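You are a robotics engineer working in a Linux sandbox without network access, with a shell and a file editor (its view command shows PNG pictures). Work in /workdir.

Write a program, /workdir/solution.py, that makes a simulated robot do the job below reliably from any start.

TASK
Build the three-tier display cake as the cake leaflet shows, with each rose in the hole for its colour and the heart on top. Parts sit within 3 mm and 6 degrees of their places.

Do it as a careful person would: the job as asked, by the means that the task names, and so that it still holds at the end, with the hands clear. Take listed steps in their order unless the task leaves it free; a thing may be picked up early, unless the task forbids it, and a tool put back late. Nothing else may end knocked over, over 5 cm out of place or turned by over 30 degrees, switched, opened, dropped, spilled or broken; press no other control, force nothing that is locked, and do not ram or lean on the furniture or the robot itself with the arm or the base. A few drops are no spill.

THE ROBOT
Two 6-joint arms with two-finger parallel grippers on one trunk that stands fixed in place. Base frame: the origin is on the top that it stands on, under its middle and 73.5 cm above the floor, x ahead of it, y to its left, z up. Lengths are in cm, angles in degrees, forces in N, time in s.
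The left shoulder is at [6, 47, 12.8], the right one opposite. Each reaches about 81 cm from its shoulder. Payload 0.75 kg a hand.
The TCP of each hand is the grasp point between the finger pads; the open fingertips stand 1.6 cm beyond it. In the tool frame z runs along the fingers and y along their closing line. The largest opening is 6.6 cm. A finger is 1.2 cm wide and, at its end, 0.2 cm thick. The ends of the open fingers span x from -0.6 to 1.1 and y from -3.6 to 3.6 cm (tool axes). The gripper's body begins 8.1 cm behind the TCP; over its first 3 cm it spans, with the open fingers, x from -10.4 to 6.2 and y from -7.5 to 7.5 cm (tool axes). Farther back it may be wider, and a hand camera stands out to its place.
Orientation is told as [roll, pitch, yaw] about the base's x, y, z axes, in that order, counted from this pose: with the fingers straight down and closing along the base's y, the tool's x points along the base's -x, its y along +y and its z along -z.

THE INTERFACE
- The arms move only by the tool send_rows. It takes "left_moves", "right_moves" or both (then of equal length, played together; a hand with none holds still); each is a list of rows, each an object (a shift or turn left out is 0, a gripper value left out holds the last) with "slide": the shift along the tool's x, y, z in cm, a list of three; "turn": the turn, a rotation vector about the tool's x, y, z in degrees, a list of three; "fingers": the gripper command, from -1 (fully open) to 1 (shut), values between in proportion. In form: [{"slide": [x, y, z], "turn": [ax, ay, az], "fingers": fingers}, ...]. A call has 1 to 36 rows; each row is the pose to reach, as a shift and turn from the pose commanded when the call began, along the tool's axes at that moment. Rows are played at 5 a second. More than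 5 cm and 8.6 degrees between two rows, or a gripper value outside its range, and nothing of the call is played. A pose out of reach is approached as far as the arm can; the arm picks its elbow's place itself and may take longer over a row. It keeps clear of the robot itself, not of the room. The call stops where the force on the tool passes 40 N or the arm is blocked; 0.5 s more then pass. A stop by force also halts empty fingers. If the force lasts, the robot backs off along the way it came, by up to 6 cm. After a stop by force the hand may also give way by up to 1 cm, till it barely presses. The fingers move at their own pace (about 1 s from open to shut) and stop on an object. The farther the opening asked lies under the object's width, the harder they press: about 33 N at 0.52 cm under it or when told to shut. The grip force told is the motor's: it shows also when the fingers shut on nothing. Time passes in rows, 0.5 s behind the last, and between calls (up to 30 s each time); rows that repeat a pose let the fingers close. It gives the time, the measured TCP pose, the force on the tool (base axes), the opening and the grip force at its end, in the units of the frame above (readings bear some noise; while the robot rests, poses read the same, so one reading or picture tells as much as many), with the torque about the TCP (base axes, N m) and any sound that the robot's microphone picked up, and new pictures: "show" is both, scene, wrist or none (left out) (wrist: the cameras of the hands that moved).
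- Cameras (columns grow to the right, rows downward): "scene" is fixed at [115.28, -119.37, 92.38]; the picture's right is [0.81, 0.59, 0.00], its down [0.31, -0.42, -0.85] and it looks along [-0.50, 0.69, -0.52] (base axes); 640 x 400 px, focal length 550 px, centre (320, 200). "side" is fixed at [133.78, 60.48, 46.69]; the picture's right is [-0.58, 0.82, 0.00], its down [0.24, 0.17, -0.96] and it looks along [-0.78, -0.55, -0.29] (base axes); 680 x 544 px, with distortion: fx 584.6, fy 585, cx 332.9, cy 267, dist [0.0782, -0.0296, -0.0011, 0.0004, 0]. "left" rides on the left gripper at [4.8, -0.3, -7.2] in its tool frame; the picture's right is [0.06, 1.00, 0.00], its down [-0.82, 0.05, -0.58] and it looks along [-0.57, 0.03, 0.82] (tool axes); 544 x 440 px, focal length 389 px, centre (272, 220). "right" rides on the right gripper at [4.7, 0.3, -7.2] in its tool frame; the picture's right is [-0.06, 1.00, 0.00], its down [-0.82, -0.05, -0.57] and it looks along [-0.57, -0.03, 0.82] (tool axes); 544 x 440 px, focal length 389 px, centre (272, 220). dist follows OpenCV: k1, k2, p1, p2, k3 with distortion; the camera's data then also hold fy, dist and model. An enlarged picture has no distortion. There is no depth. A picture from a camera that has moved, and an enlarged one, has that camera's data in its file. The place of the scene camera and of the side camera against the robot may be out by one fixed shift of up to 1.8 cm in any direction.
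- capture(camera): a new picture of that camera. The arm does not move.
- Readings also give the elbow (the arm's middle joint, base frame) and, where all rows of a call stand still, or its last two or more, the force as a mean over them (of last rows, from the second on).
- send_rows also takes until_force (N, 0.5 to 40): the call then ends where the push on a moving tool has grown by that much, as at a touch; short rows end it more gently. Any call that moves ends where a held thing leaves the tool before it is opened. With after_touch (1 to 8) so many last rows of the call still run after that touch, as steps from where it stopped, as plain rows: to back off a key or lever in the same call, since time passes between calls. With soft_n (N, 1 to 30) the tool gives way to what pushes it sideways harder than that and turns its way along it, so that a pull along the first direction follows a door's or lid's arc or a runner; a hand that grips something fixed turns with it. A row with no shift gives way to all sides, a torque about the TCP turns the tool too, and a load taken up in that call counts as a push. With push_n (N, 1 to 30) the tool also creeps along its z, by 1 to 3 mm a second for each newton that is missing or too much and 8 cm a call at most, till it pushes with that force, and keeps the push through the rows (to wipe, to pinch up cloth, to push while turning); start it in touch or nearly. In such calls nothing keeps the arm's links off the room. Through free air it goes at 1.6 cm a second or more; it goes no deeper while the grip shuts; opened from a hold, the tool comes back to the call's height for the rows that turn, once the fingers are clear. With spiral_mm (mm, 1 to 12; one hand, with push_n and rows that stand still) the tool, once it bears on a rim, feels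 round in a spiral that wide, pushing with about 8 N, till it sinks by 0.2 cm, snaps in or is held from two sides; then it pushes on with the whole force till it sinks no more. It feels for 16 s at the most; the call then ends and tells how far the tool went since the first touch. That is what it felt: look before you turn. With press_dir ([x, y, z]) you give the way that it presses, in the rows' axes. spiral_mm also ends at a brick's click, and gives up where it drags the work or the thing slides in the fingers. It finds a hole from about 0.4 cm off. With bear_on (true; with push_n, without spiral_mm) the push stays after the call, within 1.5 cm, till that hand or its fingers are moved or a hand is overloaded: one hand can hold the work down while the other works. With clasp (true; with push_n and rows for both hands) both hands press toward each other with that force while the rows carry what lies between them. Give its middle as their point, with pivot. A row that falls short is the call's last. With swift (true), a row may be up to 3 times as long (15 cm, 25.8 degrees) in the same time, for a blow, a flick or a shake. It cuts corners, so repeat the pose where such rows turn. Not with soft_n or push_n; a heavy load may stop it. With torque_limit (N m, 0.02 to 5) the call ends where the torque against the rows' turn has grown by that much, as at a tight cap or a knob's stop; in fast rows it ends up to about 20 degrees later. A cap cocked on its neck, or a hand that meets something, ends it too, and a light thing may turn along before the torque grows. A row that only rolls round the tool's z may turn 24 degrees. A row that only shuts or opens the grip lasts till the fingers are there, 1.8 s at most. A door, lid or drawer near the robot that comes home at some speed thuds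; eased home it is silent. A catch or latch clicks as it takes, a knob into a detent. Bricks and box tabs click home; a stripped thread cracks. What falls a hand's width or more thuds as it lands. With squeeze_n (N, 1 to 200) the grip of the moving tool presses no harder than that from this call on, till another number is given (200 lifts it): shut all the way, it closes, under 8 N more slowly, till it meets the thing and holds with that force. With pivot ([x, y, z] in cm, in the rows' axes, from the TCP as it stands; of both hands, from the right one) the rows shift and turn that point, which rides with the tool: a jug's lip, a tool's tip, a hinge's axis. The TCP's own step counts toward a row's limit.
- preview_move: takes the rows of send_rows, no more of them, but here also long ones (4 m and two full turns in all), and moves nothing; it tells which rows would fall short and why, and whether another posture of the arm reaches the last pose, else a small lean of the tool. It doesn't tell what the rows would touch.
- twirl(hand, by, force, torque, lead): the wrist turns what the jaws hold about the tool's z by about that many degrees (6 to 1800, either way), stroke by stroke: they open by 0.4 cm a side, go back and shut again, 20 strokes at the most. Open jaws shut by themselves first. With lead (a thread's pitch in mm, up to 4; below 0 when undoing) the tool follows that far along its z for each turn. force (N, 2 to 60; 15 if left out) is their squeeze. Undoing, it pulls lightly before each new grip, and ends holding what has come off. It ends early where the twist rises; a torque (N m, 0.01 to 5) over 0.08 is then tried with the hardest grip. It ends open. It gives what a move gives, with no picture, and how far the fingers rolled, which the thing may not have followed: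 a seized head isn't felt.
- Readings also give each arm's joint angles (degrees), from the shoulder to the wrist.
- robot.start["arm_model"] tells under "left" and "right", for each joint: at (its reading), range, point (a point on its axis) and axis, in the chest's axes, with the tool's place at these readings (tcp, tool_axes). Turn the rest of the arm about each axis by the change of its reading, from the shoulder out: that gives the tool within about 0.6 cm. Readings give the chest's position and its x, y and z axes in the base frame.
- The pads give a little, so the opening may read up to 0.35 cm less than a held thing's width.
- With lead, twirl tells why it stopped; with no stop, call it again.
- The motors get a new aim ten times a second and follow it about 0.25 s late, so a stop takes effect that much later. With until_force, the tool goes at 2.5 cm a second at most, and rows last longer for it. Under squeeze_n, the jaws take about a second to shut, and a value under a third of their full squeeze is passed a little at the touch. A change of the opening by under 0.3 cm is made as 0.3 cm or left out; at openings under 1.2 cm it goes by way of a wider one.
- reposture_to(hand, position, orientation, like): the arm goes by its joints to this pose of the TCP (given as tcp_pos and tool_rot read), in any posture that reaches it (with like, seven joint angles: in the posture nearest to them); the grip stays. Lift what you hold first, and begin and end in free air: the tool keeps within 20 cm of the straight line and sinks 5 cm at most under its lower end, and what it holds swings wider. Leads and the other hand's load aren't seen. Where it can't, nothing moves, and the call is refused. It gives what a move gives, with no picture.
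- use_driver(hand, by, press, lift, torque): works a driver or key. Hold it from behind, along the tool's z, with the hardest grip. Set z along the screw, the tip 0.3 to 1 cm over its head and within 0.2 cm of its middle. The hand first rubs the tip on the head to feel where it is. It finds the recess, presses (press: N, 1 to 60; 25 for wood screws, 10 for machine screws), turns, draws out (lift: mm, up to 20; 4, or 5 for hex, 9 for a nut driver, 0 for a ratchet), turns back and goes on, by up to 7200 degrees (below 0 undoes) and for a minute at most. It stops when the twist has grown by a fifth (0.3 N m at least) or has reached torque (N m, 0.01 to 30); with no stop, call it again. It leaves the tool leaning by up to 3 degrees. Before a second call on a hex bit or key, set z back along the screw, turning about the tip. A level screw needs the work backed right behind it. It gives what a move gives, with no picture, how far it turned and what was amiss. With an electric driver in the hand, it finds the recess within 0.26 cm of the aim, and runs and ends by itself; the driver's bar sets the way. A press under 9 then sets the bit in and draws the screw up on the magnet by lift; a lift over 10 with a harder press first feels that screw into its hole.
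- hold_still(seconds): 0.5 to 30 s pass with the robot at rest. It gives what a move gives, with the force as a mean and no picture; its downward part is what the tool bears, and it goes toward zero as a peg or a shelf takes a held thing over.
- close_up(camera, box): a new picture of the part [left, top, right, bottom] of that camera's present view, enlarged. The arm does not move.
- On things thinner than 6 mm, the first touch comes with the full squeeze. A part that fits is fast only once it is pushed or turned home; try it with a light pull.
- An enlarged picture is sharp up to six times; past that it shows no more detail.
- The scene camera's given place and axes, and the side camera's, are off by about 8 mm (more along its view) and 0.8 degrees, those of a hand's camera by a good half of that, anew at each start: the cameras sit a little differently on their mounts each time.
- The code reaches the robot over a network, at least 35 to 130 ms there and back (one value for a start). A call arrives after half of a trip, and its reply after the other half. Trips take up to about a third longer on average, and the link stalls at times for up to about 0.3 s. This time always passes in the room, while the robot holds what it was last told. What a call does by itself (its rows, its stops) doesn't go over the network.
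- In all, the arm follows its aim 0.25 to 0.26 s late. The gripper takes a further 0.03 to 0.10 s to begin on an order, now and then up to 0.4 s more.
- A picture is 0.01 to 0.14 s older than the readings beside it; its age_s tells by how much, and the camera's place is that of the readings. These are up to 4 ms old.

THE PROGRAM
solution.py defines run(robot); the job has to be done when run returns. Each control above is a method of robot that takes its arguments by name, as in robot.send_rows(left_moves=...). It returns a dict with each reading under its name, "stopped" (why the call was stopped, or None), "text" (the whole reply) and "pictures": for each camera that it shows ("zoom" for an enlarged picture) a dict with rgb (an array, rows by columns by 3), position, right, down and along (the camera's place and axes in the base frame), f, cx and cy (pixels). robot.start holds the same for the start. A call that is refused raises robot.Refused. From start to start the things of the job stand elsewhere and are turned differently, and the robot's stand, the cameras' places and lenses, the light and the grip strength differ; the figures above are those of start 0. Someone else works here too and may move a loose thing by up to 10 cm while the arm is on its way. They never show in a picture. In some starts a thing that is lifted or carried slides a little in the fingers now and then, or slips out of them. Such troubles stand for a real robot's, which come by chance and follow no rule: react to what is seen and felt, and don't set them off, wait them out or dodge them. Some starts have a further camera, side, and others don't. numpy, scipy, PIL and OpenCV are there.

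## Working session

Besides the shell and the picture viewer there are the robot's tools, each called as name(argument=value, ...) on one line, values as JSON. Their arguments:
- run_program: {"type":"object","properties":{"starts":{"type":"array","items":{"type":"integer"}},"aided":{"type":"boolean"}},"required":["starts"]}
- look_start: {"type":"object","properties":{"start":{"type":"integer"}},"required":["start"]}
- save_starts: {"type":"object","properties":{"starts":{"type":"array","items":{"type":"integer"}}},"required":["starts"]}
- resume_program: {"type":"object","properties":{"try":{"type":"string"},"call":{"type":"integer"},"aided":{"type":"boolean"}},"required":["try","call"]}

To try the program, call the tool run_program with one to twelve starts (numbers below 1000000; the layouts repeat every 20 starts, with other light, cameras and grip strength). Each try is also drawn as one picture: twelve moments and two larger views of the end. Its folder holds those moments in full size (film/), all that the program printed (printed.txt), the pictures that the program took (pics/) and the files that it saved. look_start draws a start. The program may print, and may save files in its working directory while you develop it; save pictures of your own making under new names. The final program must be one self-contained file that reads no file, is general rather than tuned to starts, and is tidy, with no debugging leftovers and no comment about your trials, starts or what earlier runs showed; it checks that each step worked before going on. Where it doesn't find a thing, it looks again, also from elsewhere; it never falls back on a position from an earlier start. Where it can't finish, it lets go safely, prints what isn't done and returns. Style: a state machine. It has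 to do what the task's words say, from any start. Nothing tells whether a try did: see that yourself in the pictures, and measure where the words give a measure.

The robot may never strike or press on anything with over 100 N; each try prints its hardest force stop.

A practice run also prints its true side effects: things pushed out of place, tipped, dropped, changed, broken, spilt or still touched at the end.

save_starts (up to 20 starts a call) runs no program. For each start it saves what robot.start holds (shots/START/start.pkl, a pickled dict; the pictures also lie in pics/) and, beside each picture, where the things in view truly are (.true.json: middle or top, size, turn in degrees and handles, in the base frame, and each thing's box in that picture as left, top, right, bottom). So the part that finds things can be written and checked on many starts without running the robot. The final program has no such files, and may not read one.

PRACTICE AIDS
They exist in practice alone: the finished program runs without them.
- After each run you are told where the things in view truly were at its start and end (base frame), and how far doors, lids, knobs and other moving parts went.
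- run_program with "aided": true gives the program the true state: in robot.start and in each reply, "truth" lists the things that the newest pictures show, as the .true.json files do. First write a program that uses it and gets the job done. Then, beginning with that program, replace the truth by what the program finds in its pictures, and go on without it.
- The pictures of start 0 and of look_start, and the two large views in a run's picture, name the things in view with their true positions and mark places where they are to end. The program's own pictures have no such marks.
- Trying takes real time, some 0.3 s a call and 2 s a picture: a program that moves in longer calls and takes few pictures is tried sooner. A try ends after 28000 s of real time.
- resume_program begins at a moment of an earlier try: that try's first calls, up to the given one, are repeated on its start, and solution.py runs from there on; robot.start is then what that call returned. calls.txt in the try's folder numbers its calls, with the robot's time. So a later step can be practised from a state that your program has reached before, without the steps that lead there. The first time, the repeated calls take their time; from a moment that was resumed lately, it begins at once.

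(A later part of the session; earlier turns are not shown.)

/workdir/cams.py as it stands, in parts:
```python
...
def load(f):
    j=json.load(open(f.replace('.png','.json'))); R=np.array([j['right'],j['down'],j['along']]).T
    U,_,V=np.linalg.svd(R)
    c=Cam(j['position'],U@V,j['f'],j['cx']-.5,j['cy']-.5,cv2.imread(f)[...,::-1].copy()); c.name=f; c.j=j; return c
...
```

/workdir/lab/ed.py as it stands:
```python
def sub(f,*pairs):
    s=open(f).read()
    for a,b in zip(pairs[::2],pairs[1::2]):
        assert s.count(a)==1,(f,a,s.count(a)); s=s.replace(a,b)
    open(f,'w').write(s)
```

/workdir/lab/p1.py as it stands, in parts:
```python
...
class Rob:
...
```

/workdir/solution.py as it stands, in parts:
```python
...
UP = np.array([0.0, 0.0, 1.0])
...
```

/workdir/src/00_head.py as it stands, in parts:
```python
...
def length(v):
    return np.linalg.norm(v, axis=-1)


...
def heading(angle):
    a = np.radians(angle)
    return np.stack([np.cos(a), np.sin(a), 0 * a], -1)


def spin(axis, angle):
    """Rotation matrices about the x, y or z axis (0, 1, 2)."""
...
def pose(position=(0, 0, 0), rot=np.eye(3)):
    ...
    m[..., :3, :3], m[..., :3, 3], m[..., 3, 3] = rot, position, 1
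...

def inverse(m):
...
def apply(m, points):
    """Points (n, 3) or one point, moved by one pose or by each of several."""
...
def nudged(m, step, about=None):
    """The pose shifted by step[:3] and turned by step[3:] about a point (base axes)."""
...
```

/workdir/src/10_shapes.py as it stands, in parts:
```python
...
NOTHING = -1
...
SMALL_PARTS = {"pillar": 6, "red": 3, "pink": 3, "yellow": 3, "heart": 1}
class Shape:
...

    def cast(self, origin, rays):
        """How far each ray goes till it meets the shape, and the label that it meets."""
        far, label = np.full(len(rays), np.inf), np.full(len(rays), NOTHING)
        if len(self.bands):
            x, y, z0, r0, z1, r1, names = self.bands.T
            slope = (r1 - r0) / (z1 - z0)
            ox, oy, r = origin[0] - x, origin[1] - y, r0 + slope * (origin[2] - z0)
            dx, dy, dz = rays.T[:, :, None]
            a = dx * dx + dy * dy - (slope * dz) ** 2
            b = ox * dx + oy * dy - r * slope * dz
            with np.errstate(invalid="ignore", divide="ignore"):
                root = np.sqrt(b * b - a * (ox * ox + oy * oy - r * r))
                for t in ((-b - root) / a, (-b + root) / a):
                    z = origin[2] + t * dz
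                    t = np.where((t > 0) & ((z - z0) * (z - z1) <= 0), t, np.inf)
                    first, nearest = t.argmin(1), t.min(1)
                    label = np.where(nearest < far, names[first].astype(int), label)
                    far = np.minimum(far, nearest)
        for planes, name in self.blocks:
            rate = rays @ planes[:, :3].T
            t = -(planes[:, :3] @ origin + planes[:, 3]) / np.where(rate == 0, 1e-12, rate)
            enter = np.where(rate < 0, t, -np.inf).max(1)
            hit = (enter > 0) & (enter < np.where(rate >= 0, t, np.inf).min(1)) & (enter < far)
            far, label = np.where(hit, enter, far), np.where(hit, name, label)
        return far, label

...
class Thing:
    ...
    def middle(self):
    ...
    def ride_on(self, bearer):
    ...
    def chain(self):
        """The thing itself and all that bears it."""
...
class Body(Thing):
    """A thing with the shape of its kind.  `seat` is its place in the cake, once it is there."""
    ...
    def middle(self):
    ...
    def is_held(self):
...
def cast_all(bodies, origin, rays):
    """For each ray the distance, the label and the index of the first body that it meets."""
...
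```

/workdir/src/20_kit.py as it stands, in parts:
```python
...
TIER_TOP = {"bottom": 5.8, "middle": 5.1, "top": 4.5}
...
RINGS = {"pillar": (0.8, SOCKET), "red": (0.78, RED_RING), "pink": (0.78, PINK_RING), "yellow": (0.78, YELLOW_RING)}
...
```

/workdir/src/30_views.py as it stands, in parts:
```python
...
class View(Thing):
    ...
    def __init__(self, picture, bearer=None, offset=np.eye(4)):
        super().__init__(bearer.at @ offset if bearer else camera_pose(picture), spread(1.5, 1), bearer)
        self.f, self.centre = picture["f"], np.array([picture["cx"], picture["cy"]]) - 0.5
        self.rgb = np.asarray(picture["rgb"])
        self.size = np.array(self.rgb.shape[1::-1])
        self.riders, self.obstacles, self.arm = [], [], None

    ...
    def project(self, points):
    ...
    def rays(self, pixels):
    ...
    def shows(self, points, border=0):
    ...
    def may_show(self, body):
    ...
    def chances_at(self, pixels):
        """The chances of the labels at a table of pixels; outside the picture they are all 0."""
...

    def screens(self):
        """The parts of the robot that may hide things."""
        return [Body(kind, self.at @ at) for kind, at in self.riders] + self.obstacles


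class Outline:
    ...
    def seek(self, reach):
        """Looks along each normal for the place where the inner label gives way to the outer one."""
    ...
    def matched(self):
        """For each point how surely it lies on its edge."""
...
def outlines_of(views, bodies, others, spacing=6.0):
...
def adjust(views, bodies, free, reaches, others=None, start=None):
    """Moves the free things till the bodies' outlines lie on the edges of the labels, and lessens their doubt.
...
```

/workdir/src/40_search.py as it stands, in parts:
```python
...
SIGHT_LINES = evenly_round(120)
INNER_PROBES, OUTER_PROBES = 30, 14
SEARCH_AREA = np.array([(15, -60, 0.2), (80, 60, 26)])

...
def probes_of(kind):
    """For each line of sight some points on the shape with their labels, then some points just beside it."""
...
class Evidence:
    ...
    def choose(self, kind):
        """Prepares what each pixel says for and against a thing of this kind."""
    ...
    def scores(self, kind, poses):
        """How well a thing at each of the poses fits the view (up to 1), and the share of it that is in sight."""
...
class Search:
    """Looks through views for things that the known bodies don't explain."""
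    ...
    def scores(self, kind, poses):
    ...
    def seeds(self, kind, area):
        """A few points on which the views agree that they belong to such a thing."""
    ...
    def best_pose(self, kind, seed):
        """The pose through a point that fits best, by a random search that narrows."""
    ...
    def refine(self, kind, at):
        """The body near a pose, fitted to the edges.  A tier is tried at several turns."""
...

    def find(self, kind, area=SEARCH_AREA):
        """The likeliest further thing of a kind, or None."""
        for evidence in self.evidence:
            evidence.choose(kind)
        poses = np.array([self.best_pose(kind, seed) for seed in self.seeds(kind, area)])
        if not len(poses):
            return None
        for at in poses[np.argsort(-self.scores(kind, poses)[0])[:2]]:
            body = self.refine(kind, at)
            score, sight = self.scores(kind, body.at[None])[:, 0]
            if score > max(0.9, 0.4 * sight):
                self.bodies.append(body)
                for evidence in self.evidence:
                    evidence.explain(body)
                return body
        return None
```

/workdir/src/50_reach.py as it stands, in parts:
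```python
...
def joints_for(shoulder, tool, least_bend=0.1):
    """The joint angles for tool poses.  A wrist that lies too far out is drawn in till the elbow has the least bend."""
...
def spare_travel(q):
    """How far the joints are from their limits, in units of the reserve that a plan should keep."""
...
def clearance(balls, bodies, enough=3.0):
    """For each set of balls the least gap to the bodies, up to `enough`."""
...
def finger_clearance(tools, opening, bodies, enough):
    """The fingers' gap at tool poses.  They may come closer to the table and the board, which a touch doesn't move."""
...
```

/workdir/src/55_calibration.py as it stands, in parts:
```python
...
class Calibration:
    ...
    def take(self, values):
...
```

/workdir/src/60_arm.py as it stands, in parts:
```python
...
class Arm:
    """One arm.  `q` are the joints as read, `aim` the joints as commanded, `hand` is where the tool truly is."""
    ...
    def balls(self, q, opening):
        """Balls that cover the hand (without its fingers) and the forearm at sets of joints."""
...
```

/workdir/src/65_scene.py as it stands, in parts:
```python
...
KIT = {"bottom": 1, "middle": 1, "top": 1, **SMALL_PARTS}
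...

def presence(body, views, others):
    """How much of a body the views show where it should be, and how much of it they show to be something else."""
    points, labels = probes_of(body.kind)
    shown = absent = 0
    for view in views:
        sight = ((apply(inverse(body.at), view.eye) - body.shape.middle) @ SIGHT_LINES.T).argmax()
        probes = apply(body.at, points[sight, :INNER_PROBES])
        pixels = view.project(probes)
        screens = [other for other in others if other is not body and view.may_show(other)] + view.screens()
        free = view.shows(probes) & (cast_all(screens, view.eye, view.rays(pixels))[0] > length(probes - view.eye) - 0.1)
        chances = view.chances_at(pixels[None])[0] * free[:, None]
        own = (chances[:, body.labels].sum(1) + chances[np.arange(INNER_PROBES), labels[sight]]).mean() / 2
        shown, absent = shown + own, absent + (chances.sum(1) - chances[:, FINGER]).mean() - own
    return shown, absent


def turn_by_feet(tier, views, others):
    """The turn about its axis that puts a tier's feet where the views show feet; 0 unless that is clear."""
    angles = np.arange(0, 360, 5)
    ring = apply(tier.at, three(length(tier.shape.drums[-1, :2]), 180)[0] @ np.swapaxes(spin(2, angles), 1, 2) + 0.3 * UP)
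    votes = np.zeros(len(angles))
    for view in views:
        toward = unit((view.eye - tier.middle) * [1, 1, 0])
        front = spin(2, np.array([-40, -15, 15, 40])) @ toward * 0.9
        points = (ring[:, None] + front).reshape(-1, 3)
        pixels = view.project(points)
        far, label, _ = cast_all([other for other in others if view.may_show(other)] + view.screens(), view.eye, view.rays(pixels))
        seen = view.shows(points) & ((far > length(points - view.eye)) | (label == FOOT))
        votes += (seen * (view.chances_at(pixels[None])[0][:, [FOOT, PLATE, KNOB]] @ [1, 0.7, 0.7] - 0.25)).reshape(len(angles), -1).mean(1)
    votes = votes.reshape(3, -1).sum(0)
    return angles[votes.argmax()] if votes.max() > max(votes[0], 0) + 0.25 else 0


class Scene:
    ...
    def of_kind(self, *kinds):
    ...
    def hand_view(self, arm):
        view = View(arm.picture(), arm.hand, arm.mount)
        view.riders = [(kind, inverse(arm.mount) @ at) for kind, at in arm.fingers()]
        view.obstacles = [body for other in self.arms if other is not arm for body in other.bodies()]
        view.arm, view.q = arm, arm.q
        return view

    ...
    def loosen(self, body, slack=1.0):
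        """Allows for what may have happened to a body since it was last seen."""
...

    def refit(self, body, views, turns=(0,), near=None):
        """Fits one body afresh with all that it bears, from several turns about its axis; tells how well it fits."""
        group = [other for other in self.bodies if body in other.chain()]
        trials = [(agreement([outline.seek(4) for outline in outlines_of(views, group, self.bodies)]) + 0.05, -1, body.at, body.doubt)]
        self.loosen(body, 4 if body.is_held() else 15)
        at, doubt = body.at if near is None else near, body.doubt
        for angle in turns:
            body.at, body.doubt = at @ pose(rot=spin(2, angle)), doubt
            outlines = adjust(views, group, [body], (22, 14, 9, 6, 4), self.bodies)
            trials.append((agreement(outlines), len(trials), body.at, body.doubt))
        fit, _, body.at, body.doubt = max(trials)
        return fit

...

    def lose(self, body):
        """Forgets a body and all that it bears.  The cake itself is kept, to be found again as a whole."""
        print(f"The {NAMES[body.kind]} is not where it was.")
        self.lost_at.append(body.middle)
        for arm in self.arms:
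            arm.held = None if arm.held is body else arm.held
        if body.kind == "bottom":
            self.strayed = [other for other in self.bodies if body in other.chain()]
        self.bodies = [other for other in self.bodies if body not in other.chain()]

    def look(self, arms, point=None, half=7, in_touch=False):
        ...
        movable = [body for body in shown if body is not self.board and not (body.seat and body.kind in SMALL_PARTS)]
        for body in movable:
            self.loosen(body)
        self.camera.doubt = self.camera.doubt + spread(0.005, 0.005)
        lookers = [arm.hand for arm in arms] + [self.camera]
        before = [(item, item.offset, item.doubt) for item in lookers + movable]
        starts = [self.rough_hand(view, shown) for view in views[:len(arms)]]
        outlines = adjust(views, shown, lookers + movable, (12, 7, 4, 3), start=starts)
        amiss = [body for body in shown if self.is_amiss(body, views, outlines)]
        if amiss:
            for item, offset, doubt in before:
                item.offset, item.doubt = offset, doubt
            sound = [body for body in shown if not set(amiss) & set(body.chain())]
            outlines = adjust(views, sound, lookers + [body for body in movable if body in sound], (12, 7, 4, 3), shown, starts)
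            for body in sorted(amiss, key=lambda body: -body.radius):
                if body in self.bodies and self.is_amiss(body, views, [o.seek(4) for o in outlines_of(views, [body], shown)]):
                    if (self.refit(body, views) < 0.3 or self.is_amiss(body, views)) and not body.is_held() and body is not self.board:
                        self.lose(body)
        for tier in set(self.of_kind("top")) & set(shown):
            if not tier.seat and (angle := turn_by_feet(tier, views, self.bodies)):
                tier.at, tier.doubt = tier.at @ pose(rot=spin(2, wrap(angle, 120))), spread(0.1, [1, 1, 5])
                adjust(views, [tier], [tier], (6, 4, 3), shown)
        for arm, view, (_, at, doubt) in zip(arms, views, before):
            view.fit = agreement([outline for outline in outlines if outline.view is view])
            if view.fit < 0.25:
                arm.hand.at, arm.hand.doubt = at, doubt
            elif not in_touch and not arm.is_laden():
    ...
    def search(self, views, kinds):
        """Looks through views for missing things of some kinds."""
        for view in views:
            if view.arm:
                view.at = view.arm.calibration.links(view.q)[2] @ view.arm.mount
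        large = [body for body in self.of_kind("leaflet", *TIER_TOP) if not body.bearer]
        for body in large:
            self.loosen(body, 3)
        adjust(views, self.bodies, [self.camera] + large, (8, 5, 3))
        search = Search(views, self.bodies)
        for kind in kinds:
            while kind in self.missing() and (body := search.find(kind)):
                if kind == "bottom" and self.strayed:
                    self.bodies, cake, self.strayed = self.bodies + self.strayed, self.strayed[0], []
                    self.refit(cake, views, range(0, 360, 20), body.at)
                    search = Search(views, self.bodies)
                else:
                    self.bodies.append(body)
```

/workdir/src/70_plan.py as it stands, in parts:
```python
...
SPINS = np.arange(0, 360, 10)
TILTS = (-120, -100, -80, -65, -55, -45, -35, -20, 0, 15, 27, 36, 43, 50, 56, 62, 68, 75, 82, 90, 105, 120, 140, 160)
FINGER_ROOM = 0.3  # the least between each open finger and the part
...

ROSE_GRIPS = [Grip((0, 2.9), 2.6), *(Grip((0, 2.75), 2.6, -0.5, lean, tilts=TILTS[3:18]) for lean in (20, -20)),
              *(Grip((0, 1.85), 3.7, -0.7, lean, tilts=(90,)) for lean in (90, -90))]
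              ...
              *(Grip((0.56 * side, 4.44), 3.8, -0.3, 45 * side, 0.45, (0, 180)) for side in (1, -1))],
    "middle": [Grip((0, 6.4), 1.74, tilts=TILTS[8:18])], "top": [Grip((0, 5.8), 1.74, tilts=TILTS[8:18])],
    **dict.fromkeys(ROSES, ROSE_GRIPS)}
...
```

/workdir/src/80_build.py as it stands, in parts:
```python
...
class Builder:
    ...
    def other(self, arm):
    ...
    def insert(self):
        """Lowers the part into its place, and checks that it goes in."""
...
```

```bash
cd /workdir && python3 - <<'E'
import sys,re; sys.path.insert(0,'lab')
from ed import sub
def between(f,a,b,new):
    s=open(f).read(); i=s.index(a); j=s.index(b,i) if b else len(s); open(f,'w').write(s[:i]+new+s[j:])
open('lab/ed.py','a').write('''def between(f,a,b,new):
    s=open(f).read(); i=s.index(a); j=s.index(b,i) if b else len(s); open(f,'w').write(s[:i]+new+s[j:])
''')
sub('src/30_views.py',"self.riders, self.obstacles, self.arm = [], [], None","self.riders, self.obstacles, self.arm, self.is_sure = [], [], None, True",
'''    def screens(self):''','''    def chances_in_sight(self, points, bodies):
        """The chances of the labels at points; they are all 0 where the bodies or the robot hide a point."""
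        pixels = self.project(points)
        far = cast_all([body for body in bodies if self.may_show(body)] + self.screens(), self.eye, self.rays(pixels))[0]
        return self.chances_at(pixels[None])[0] * (self.shows(points) & (far > length(points - self.eye) - 0.1))[:, None]

    def detail(self, thing):
        """How far the view is fine enough to judge a thing by, from 0 to 1."""
        return self.is_sure * np.clip(self.f / length(thing.middle - self.eye) / 8 - 1, 0, 1)

    def screens(self):''')
between('src/40_search.py','    def find(self, kind',"            body = self.refine(kind, at)",'''    def likely_poses(self, kind, area):
        """The two likeliest poses of a further thing of a kind."""
        for evidence in self.evidence:
            evidence.choose(kind)
        poses = [self.best_pose(kind, seed) for seed in self.seeds(kind, area)]
        return sorted(poses, key=lambda at: -self.scores(kind, at[None])[0, 0])[:2]

    def find(self, kind):
        """The likeliest further thing of a kind, or None."""
        for at in self.likely_poses(kind, SEARCH_AREA):
''')
sub('src/40_search.py',"[(15, -60, 0.2), (80, 60, 26)]","[(12, -65, 0.2), (82, 65, 32)]")
f='src/65_scene.py'
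between(f,'def presence(','def turn_by_feet','''def presence(body, views, others):
    """How much of a body the views show where it should be, and how much of it they show to be something else."""
    points, labels = probes_of(body.kind)
    shown = absent = 0
    for view in views:
        if view.may_show(body) and (weight := view.detail(body)):
            sight = ((apply(inverse(body.at), view.eye) - body.shape.middle) @ SIGHT_LINES.T).argmax()
            chances = view.chances_in_sight(apply(body.at, points[sight, :INNER_PROBES]), set(others) - {body})
            own = (chances[:, body.labels].sum(1) + chances[np.arange(INNER_PROBES), labels[sight]]).mean() / 2
            shown, absent = shown + weight * own, absent + weight * ((chances.sum(1) - chances[:, FINGER]).mean() - own)
    return shown, absent


def hole_shows(part, views, others):
    """Whether the views show the hole bare in which a part should sit."""
    points = apply(part.seat.at, 0.25 * heading(np.arange(0, 360, 60)) + SUNK[part.kind] * UP)
    label = RINGS[part.kind][1] if part.kind in RINGS else BORE
    return sum(view.detail(part) * view.chances_in_sight(points, set(others) - {part})[:, label].mean() for view in views) > 0.6


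''')
sub(f,"view.arm, view.q = arm, arm.q\n","view.arm, view.q, view.is_sure = arm, arm.q, len(arm.calibration.sightings) > 3\n")
between(f,'    def refit(','    def lose(','''    def other_poses(self, body, views):
        """Poses that a body may have instead of the one it is thought to have."""
        if body.is_held():
            hand = body.bearer.at
            return [nudged(body.at, np.r_[0, 0, 0, angle * hand[:3, 1]], apply(hand, PAD)) for angle in (-70, -45, -20, 20, 45, 70)]
        if body.kind not in SMALL_PARTS:
            return [body.at @ pose(rot=spin(2, angle)) for angle in (-40, -20, 20, 40, 60) if body.kind in TIER_TOP]
        poses = Search(views, set(self.bodies) - {body}).likely_poses(body.kind, body.middle + [[-3.5], [3.5]])
        return poses + [body.at @ pose(7.6 * UP, spin(0, 180))] * (body.kind == "pillar")

    def refit(self, body, views, poses=None):
        """Fits a body afresh with all that it bears, from several poses.  It stays unless one is clearly better."""
        group = [other for other in self.bodies if body in other.chain()]

        def merit():
            shown, absent = presence(body, views, self.bodies)
            return self.fit_of(group, views)[0] + 0.5 * (shown - absent) / (shown + absent + 0.3)

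        poses = [body.at] + self.other_poses(body, views) if poses is None else poses
        trials = [(max(merit() + 0.15, 0.4), -1, body.at, body.doubt)]
        self.loosen(body, 4 if body.is_held() else 15)
        doubt = body.doubt
        for at in poses:
            body.at, body.doubt = at, doubt
            adjust(views, group, [body], (22, 14, 9, 6, 4), self.bodies)
            trials.append((merit(), len(trials), body.at, body.doubt))
        body.at, body.doubt = max(trials)[2:]

    def fit_of(self, bodies, views, outlines=None):
        """The share of some bodies' outlines that lies on edges, and how many points of them the views show well."""
        outlines = outlines or [outline.seek(4) for outline in outlines_of(views, bodies, self.bodies)]
        weighed = [(outline, outline.view.detail(outline.body)) for outline in outlines if outline.body in bodies]
        count = sum(weight * len(outline.own) for outline, weight in weighed)
        return sum(weight * outline.matched().sum() for outline, weight in weighed) / (count + 5), count

    def is_amiss(self, body, views, outlines=None, beyond_doubt=False):
        """Whether the views speak against a body being where it is thought to be."""
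        shown, absent = presence(body, views, self.bodies) if body.kind in KIT else (1, 0)
        fit, count = self.fit_of([body], views, outlines)
        if beyond_doubt:
            return absent > max(0.35, 4 * shown) or (body.kind in TIER_TOP and count > 20 * body.radius and fit < 0.12)
        return absent > max(0.3, shown) or (count > 12 * body.radius and fit < 0.2)

''')
between(f,'        amiss = [body for body in shown if self.is_amiss','        for tier in set(self.of_kind("top"))','''        if amiss := [body for body in movable if self.is_amiss(body, views, outlines)]:
            for item, offset, doubt in before:
                item.offset, item.doubt = offset, doubt
            sound = [body for body in shown if not set(amiss) & set(body.chain())]
            outlines = adjust(views, sound, lookers + [body for body in movable if body in sound], (12, 7, 4, 3), shown, starts)
        for part in shown:
            if part.seat and part.kind in SMALL_PARTS and hole_shows(part, views, shown):
                part.leave_seat()
                amiss.append(part)
        for body in sorted(amiss, key=lambda body: -body.radius):
            if body in self.bodies and self.is_amiss(body, views):
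                self.refit(body, views)
                if not body.is_held() and self.is_amiss(body, views, beyond_doubt=True):
                    self.lose(body)
''')
sub(f,"self.refit(cake, views, range(0, 360, 20), body.at)","cake.at = body.at\n                    self.refit(cake, views, body.at @ pose(rot=spin(2, np.arange(0, 360, 60))))")
sub('src/10_shapes.py','''    def cast(self, origin, rays):
        far, label = np.full(len(rays), np.inf), np.full(len(rays), NOTHING)
        to_middle''','''    def leave_seat(self):
        self.seat = None
        self.ride_on(None)

    def cast(self, origin, rays):
        far, label = np.full(len(rays), np.inf), np.full(len(rays), NOTHING)
        to_middle''')
E
cat lab/p1.py; ls lab/fits | head -30; cat /tmp/l2a.log /tmp/l2b.log
```

```text
from fit_run import *
class Rob:
    def __init__(s,r):
        d=pickle.load(open(f'/workdir/runs/{r}/log.pkl','rb'))[0]; s.start=d
def play(r,verbose=True):
    F=pickle.load(open(f'/workdir/lab/fits/{r}.pkl','rb')); B=[S.Body(k,at) for k,at,t in F['bodies']]; arms=[S.Arm(Rob(r),s) for s in('left','right')]
    for a in arms: a.calibration.take(0*a.calibration.values)
    out=[]; t0=time.time()
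    for i,(tier,kinds) in enumerate(S.LEAFLET_STEPS):
        T={b.kind:b for b in B if b.kind=='bottom' or b.kind in S.TIER_TOP and b.seat}
        if tier not in T: break
        places=[p for k in kinds for p in S.places_on(T[tier],k)]; n=0; ahead=True
        while places and n<14:
            parts=[b for b in B if b.kind in kinds and not b.seat]; n+=1
            if not parts: out.append('[missing]'); break
            P=S.Planner(arms,B[0],B+[S.Table]); t=ahead and P.foresee(S.LEAFLET_STEPS[i:],T); ahead=bool(t); t=t or P.choose(parts,places)
            if t is None: out.append('[NONE %s %s]'%([(b.kind,b.middle.round().tolist(),b.axis.round(1).tolist()) for b in parts],[p.middle.round().tolist() for p in places])); break
            gr,tau=[(g,x) for g in S.GRIPS[t.part.kind] for x in g.tilts][t.grasp[0]]
            out.append('%s%s%s%s%d:%.1f'%('!'*ahead,'' if t.place.final else '*R' if t.place.sunk else '*L',t.part.kind[:3],t.arm.side[0].upper(),tau,t.safety)+('/%d'%gr.lean)*bool(gr.lean))
            t.part.at=t.place.at
            if t.place.final: t.part.seat=t.place; places.remove(t.place)
    print(r[9:],' '.join(out),'t%d'%(time.time()-t0),flush=True)
    return B,arms
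if __name__=='__main__':
    for i in sys.argv[1:] or range(20): play(COLLECTED[int(i)])
009_start0.pkl
009_start1.pkl
010_start10.pkl
010_start22.pkl
010_start26.pkl
010_start27.pkl
010_start3.pkl
010_start4.pkl
010_start5.pkl
010_start8.pkl
010_start9.pkl
011_start11.pkl
011_start12.pkl
011_start13.pkl
011_start14.pkl
011_start15.pkl
011_start16.pkl
011_start17.pkl
011_start18.pkl
011_start19.pkl
/workdir/runs/018_start101 147 pictures; held: {'pillar': (48, 0.87, 0)}
/workdir/runs/018_start108 127 pictures; held: {'pillar': (34, 0.79, 0)}
```

```bash
cd /workdir && head -12 lab/fit_run.py | cut -c1-200; cat > lab/p4.py <<'E'
from p1 import *
def why(i,kind,near):
    r=COLLECTED[i]; F=pickle.load(open(f'/workdir/lab/fits/{r}.pkl','rb')); B=[S.Body(k,at) for k,at,t in F['bodies']]; arms=[S.Arm(Rob(r),s) for s in('left','right')]
    for a in arms: a.calibration.take(0*a.calibration.values)
    p=min([b for b in B if b.kind==kind],key=lambda b:S.length(b.middle[:2]-near)); G=S.grasps_of(kind); O=[b for b in B if b is not p]+[S.Table]
    print(kind,p.middle,'axis',p.axis,'x',p.at[:3,0],[(b.kind,b.middle.round(1).tolist()) for b in O if S.length(b.middle-p.middle)<b.radius+9 and b.kind!='table'])
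    rows=[(g,x) for g in S.GRIPS[kind] for x in g.tilts]
    for a in arms:
        T=p.at@G.tools; q=a.joints_for(T); sp=np.where(G.allowed,S.spare_travel(q),-9); res=[]
        for i,j in zip(*np.nonzero(sp>-.6)):
            w=G.widths[i]+.6; f={b:S.finger_clearance(T[i,j][None],w,[b],2)[0] for b in O}; h={b:S.clearance(a.balls(q[i,j][None],w),[b],3)[0] for b in O}; bf=min(f,key=f.get); bh=min(h,key=h.get)
            res.append((min(sp[i,j],f[bf]/.3,h[bh]),'%s lean %d tilt %d spin %d travel %.2f q %s finger %s %.2f hand %s %.2f z %s'%(a.side,rows[i][0].lean,rows[i][1],S.SPINS[j],sp[i,j],q[i,j].round(),bf.kind,f[bf],bh.kind,h[bh],T[i,j][:3,2])))
        for x in sorted(res)[::-1][:4]: print('  %.2f'%x[0],x[1])
why(2,'pink',[68,-1]); why(19,'heart',[61,4])
E
python3 lab/p4.py
```

```text
"""fits cameras and bodies of collected runs -> lab/fits/RUN.pkl"""
from label import *
import time
FM=pickle.load(open('/workdir/lab/fing.pkl','rb'))[1]
def things(t): return (t['things'] if isinstance(t,dict) else t) or []
def arm_mask(v):
    for side in('left','right'):
        if side!=v.cam: v.obstacles.append(S.Cloud(arm_balls(v.reading,side,.3)))
def fit_cam(v,B,at,doubt,extra=()):
    best=None
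    for n in range(2+len(extra)):
        v.at,v.doubt=at,doubt
pink [ 50.15 -21.94   2.35] axis [0.88 0.46 0.09] x [ 0.08  0.04 -1.  ] [('board', [52.9, 2.5, 1.6]), ('pillar', [51.4, -17.3, 3.3])]
  0.64 right lean 20 tilt 75 spin 0 travel 2.91 q [27. 47. 55.  5. 87. 19.] finger pillar 0.19 hand pillar 2.06 z [-0.18  0.   -0.98]
  0.13 right lean 0 tilt 105 spin 350 travel 5.98 q [ 34.  27.  92. -18.  43.  17.] finger board 0.04 hand board 2.56 z [ 0.38  0.01 -0.92]
  0.08 right lean -20 tilt -65 spin 180 travel 1.16 q [  27.   55.   41.    8.  103. -161.] finger pillar 0.02 hand pillar 1.25 z [-0.34 -0.02 -0.94]
  0.03 right lean 20 tilt 75 spin 10 travel 2.89 q [24. 47. 55. 14. 88. 13.] finger board 0.01 hand pillar 2.48 z [-0.26  0.15 -0.95]
heart [60.75  4.46  1.89] axis [-0.83 -0.55 -0.11] x [ 0.09  0.06 -0.99] [('board', [47.9, -2.5, 1.6]), ('bottom', [42.5, -2.5, 4.1]), ('red', [60.2, 11.1, 3.0])]
  0.05 left lean -45 tilt -55 spin 180 travel 1.38 q [-46.  61.  37.  30.  54. -45.] finger board 0.19 hand bottom 0.05 z [ 0.64 -0.07 -0.77]
  -0.92 left lean -45 tilt -45 spin 180 travel 2.74 q [-47.  55.  53.  48.  41. -63.] finger board 0.19 hand bottom -0.92 z [ 0.76 -0.11 -0.65]
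  -1.61 left lean 45 tilt 62 spin 0 travel 0.09 q [-45.  67.  21.  22.  67. 143.] finger board 0.25 hand bottom -1.61 z [ 0.54 -0.05 -0.84]
  -2.25 left lean -45 tilt -35 spin 180 travel 3.53 q [-49.  53.  62.  73.  35. -87.] finger board 0.22 hand bottom -2.25 z [ 0.85 -0.14 -0.5 ]
  -1.43 right lean -45 tilt 43 spin 0 travel -0.54 q [ 36.  70.  26.  41.  48. 118.] finger board 0.25 hand bottom -1.43 z [ 0.21  0.75 -0.62]
  -1.71 right lean 0 tilt -55 spin 180 travel -0.14 q [ 46.  68.  23. -11.  49.  17.] finger board -0.15 hand bottom -1.71 z [ 0.55  0.36 -0.75]
  -1.75 right lean 0 tilt -55 spin 180 travel 0.03 q [ 46.  68.  23. -11.  49.  17.] finger board 0.28 hand bottom -1.75 z [ 0.55  0.36 -0.75]
  -2.17 right lean 0 tilt -45 spin 180 travel 2.29 q [ 46.  58.  48. -24.  26.  30.] finger board 0.29 hand bottom -2.17 z [ 0.65  0.43 -0.63]
```

```bash
cd /workdir && sed -i 's/^TILTS = (-120, -100, -80, -65, -55, -45, -35, -20, 0,/TILTS = (-120, -100, -80, -67, -60, -53, -45, -35, -20, 0,/; s/TILTS\[3:18\]/TILTS[3:19]/; s/TILTS\[8:18\]/TILTS[9:19]/g' src/70_plan.py && sed -i 's/why(2,/why(3,/' lab/p4.py && python3 lab/p4.py; grep -o '"name": "[a-z ]*"' shots/2/pics/000_scene.true.json | sort | uniq -c; python3 - <<'E'
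import cv2
a=cv2.imread('/workdir/shots/2/pics/000_scene.png')[60:400,120:560]; cv2.imwrite('/workdir/v/a.png',cv2.resize(a,None,fx=2.5,fy=2.5,interpolation=cv2.INTER_CUBIC))
E
```

```text
pink [68.   -1.01  3.  ] axis [ 0. -0.  1.] x [ 1.  0. -0.] [('board', [52.9, 2.5, 1.6]), ('bottom', [53.5, 2.1, 4.1])]
  -3.00 left lean 0 tilt 75 spin 330 travel 0.41 q [ -40.   67.   41.  104.   10. -107.] finger bottom -0.85 hand bottom -3.00 z [ 0.84 -0.48 -0.26]
  -3.04 left lean -20 tilt 75 spin 330 travel -0.13 q [ -38.   66.   43.  149.    6. -171.] finger bottom -0.84 hand bottom -3.04 z [ 0.79 -0.56 -0.24]
  -3.17 left lean -20 tilt -60 spin 140 travel -0.59 q [-40.  70.  28.  27.  23. 172.] finger bottom -0.90 hand bottom -3.17 z [ 0.77 -0.43 -0.47]
  -3.20 left lean -20 tilt 62 spin 330 travel -0.24 q [-37.  69.  30. -10.  18. -11.] finger bottom -0.68 hand bottom -3.20 z [ 0.68 -0.58 -0.44]
  -1.04 right lean 20 tilt 56 spin 30 travel 0.37 q [35. 67. 30. 17. 26.  4.] finger bottom -0.13 hand bottom -1.04 z [ 0.62  0.58 -0.53]
  -1.06 right lean 0 tilt 75 spin 60 travel -0.58 q [ 29.  70.  35.  85.  30. -94.] finger bottom 0.52 hand bottom -1.06 z [ 0.48  0.84 -0.26]
  -1.26 right lean 20 tilt 68 spin 50 travel -0.37 q [ 30.  69.  33.  69.  28. -55.] finger bottom -0.00 hand bottom -1.26 z [ 0.5   0.79 -0.35]
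  -1.53 right lean 20 tilt 75 spin 50 travel 0.30 q [ 30.  67.  41.  97.  25. -83.] finger bottom -0.24 hand bottom -1.53 z [ 0.55  0.8  -0.24]
heart [60.75  4.46  1.89] axis [-0.83 -0.55 -0.11] x [ 0.09  0.06 -0.99] [('board', [47.9, -2.5, 1.6]), ('bottom', [42.5, -2.5, 4.1]), ('red', [60.2, 11.1, 3.0])]
  -0.21 left lean -45 tilt -53 spin 180 travel 1.73 q [-46.  59.  41.  33.  51. -48.] finger board 0.19 hand bottom -0.21 z [ 0.66 -0.08 -0.75]
  -0.36 left lean -45 tilt -60 spin 180 travel -0.36 q [-45.  69.  18.  23.  67. -37.] finger board 0.19 hand bottom 0.60 z [ 0.57 -0.05 -0.82]
  -0.92 left lean -45 tilt -45 spin 180 travel 2.74 q [-47.  55.  53.  48.  41. -63.] finger board 0.19 hand bottom -0.92 z [ 0.76 -0.11 -0.65]
  -1.61 left lean 45 tilt 62 spin 0 travel 0.09 q [-45.  67.  21.  22.  67. 143.] finger board 0.25 hand bottom -1.61 z [ 0.54 -0.05 -0.84]
  -1.43 right lean -45 tilt 43 spin 0 travel -0.54 q [ 36.  70.  26.  41.  48. 118.] finger board 0.25 hand bottom -1.43 z [ 0.21  0.75 -0.62]
  -1.81 right lean 0 tilt -53 spin 180 travel 0.89 q [ 46.  65.  31. -13.  43.  19.] finger board -0.15 hand bottom -1.81 z [ 0.57  0.37 -0.73]
  -1.86 right lean 0 tilt -53 spin 180 travel 0.90 q [ 46.  64.  31. -13.  43.  19.] finger board 0.28 hand bottom -1.86 z [ 0.57  0.37 -0.73]
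  -2.17 right lean 0 tilt -45 spin 180 travel 2.29 q [ 46.  58.  48. -24.  26.  30.] finger board 0.29 hand bottom -2.17 z [ 0.65  0.43 -0.63]
      1 "name": "bottom tier"
      1 "name": "middle tier"
      6 "name": "pillar"
      3 "name": "pink rose"
      3 "name": "red rose"
      2 "name": "yellow rose"
```

View /workdir/v/a.png

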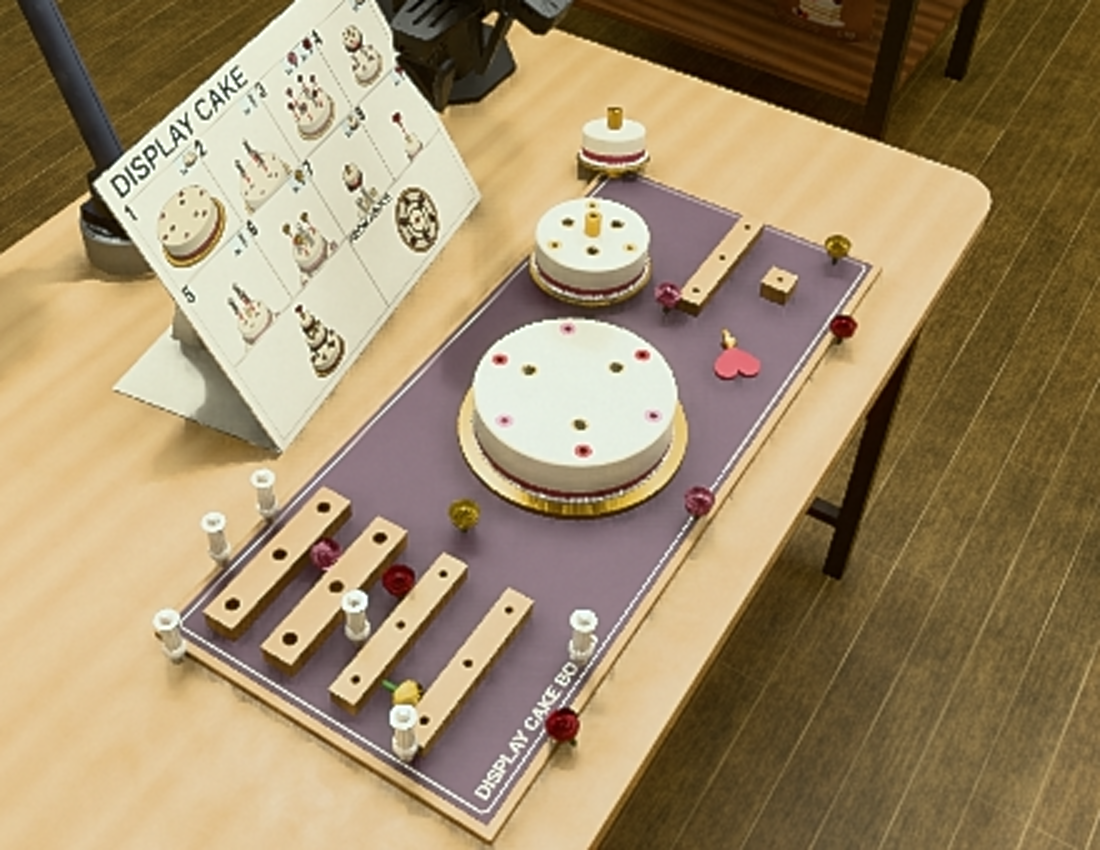

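```bash
cd /workdir && wc -l src/*.py exp/dev.py && tail -3 /tmp/l2a.log /tmp/l2b.log; ls -la data | head -30; ps aux | grep python | head; nproc; free -m
```

```text
   136 src/00_head.py
   227 src/10_shapes.py
    95 src/20_kit.py
    44 src/25_net.py
   238 src/30_views.py
   154 src/40_search.py
   116 src/50_reach.py
    56 src/55_calibration.py
   204 src/60_arm.py
   257 src/65_scene.py
   341 src/70_plan.py
   331 src/80_build.py
  1629 src/99_weights.py
   115 exp/dev.py
  3943 total
total 59676
drwxr-xr-x  2 agent agent     4096 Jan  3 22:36 .
drwxr-xr-x 13 agent agent     4096 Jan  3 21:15 ..
-rw-r--r--  1 agent agent 31904131 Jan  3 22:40 d18a_0.bin
-rw-r--r--  1 agent agent 29180236 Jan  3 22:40 d18b_0.bin
agent     1923  0.0  0.0   4320  2664 ?        S    22:40   0:00 grep python
2
               total        used        free      shared  buff/cache   available
Mem:            3984         724        2856          13         635        3260
Swap:              0           0           0tail: option used in invalid context -- 3
```

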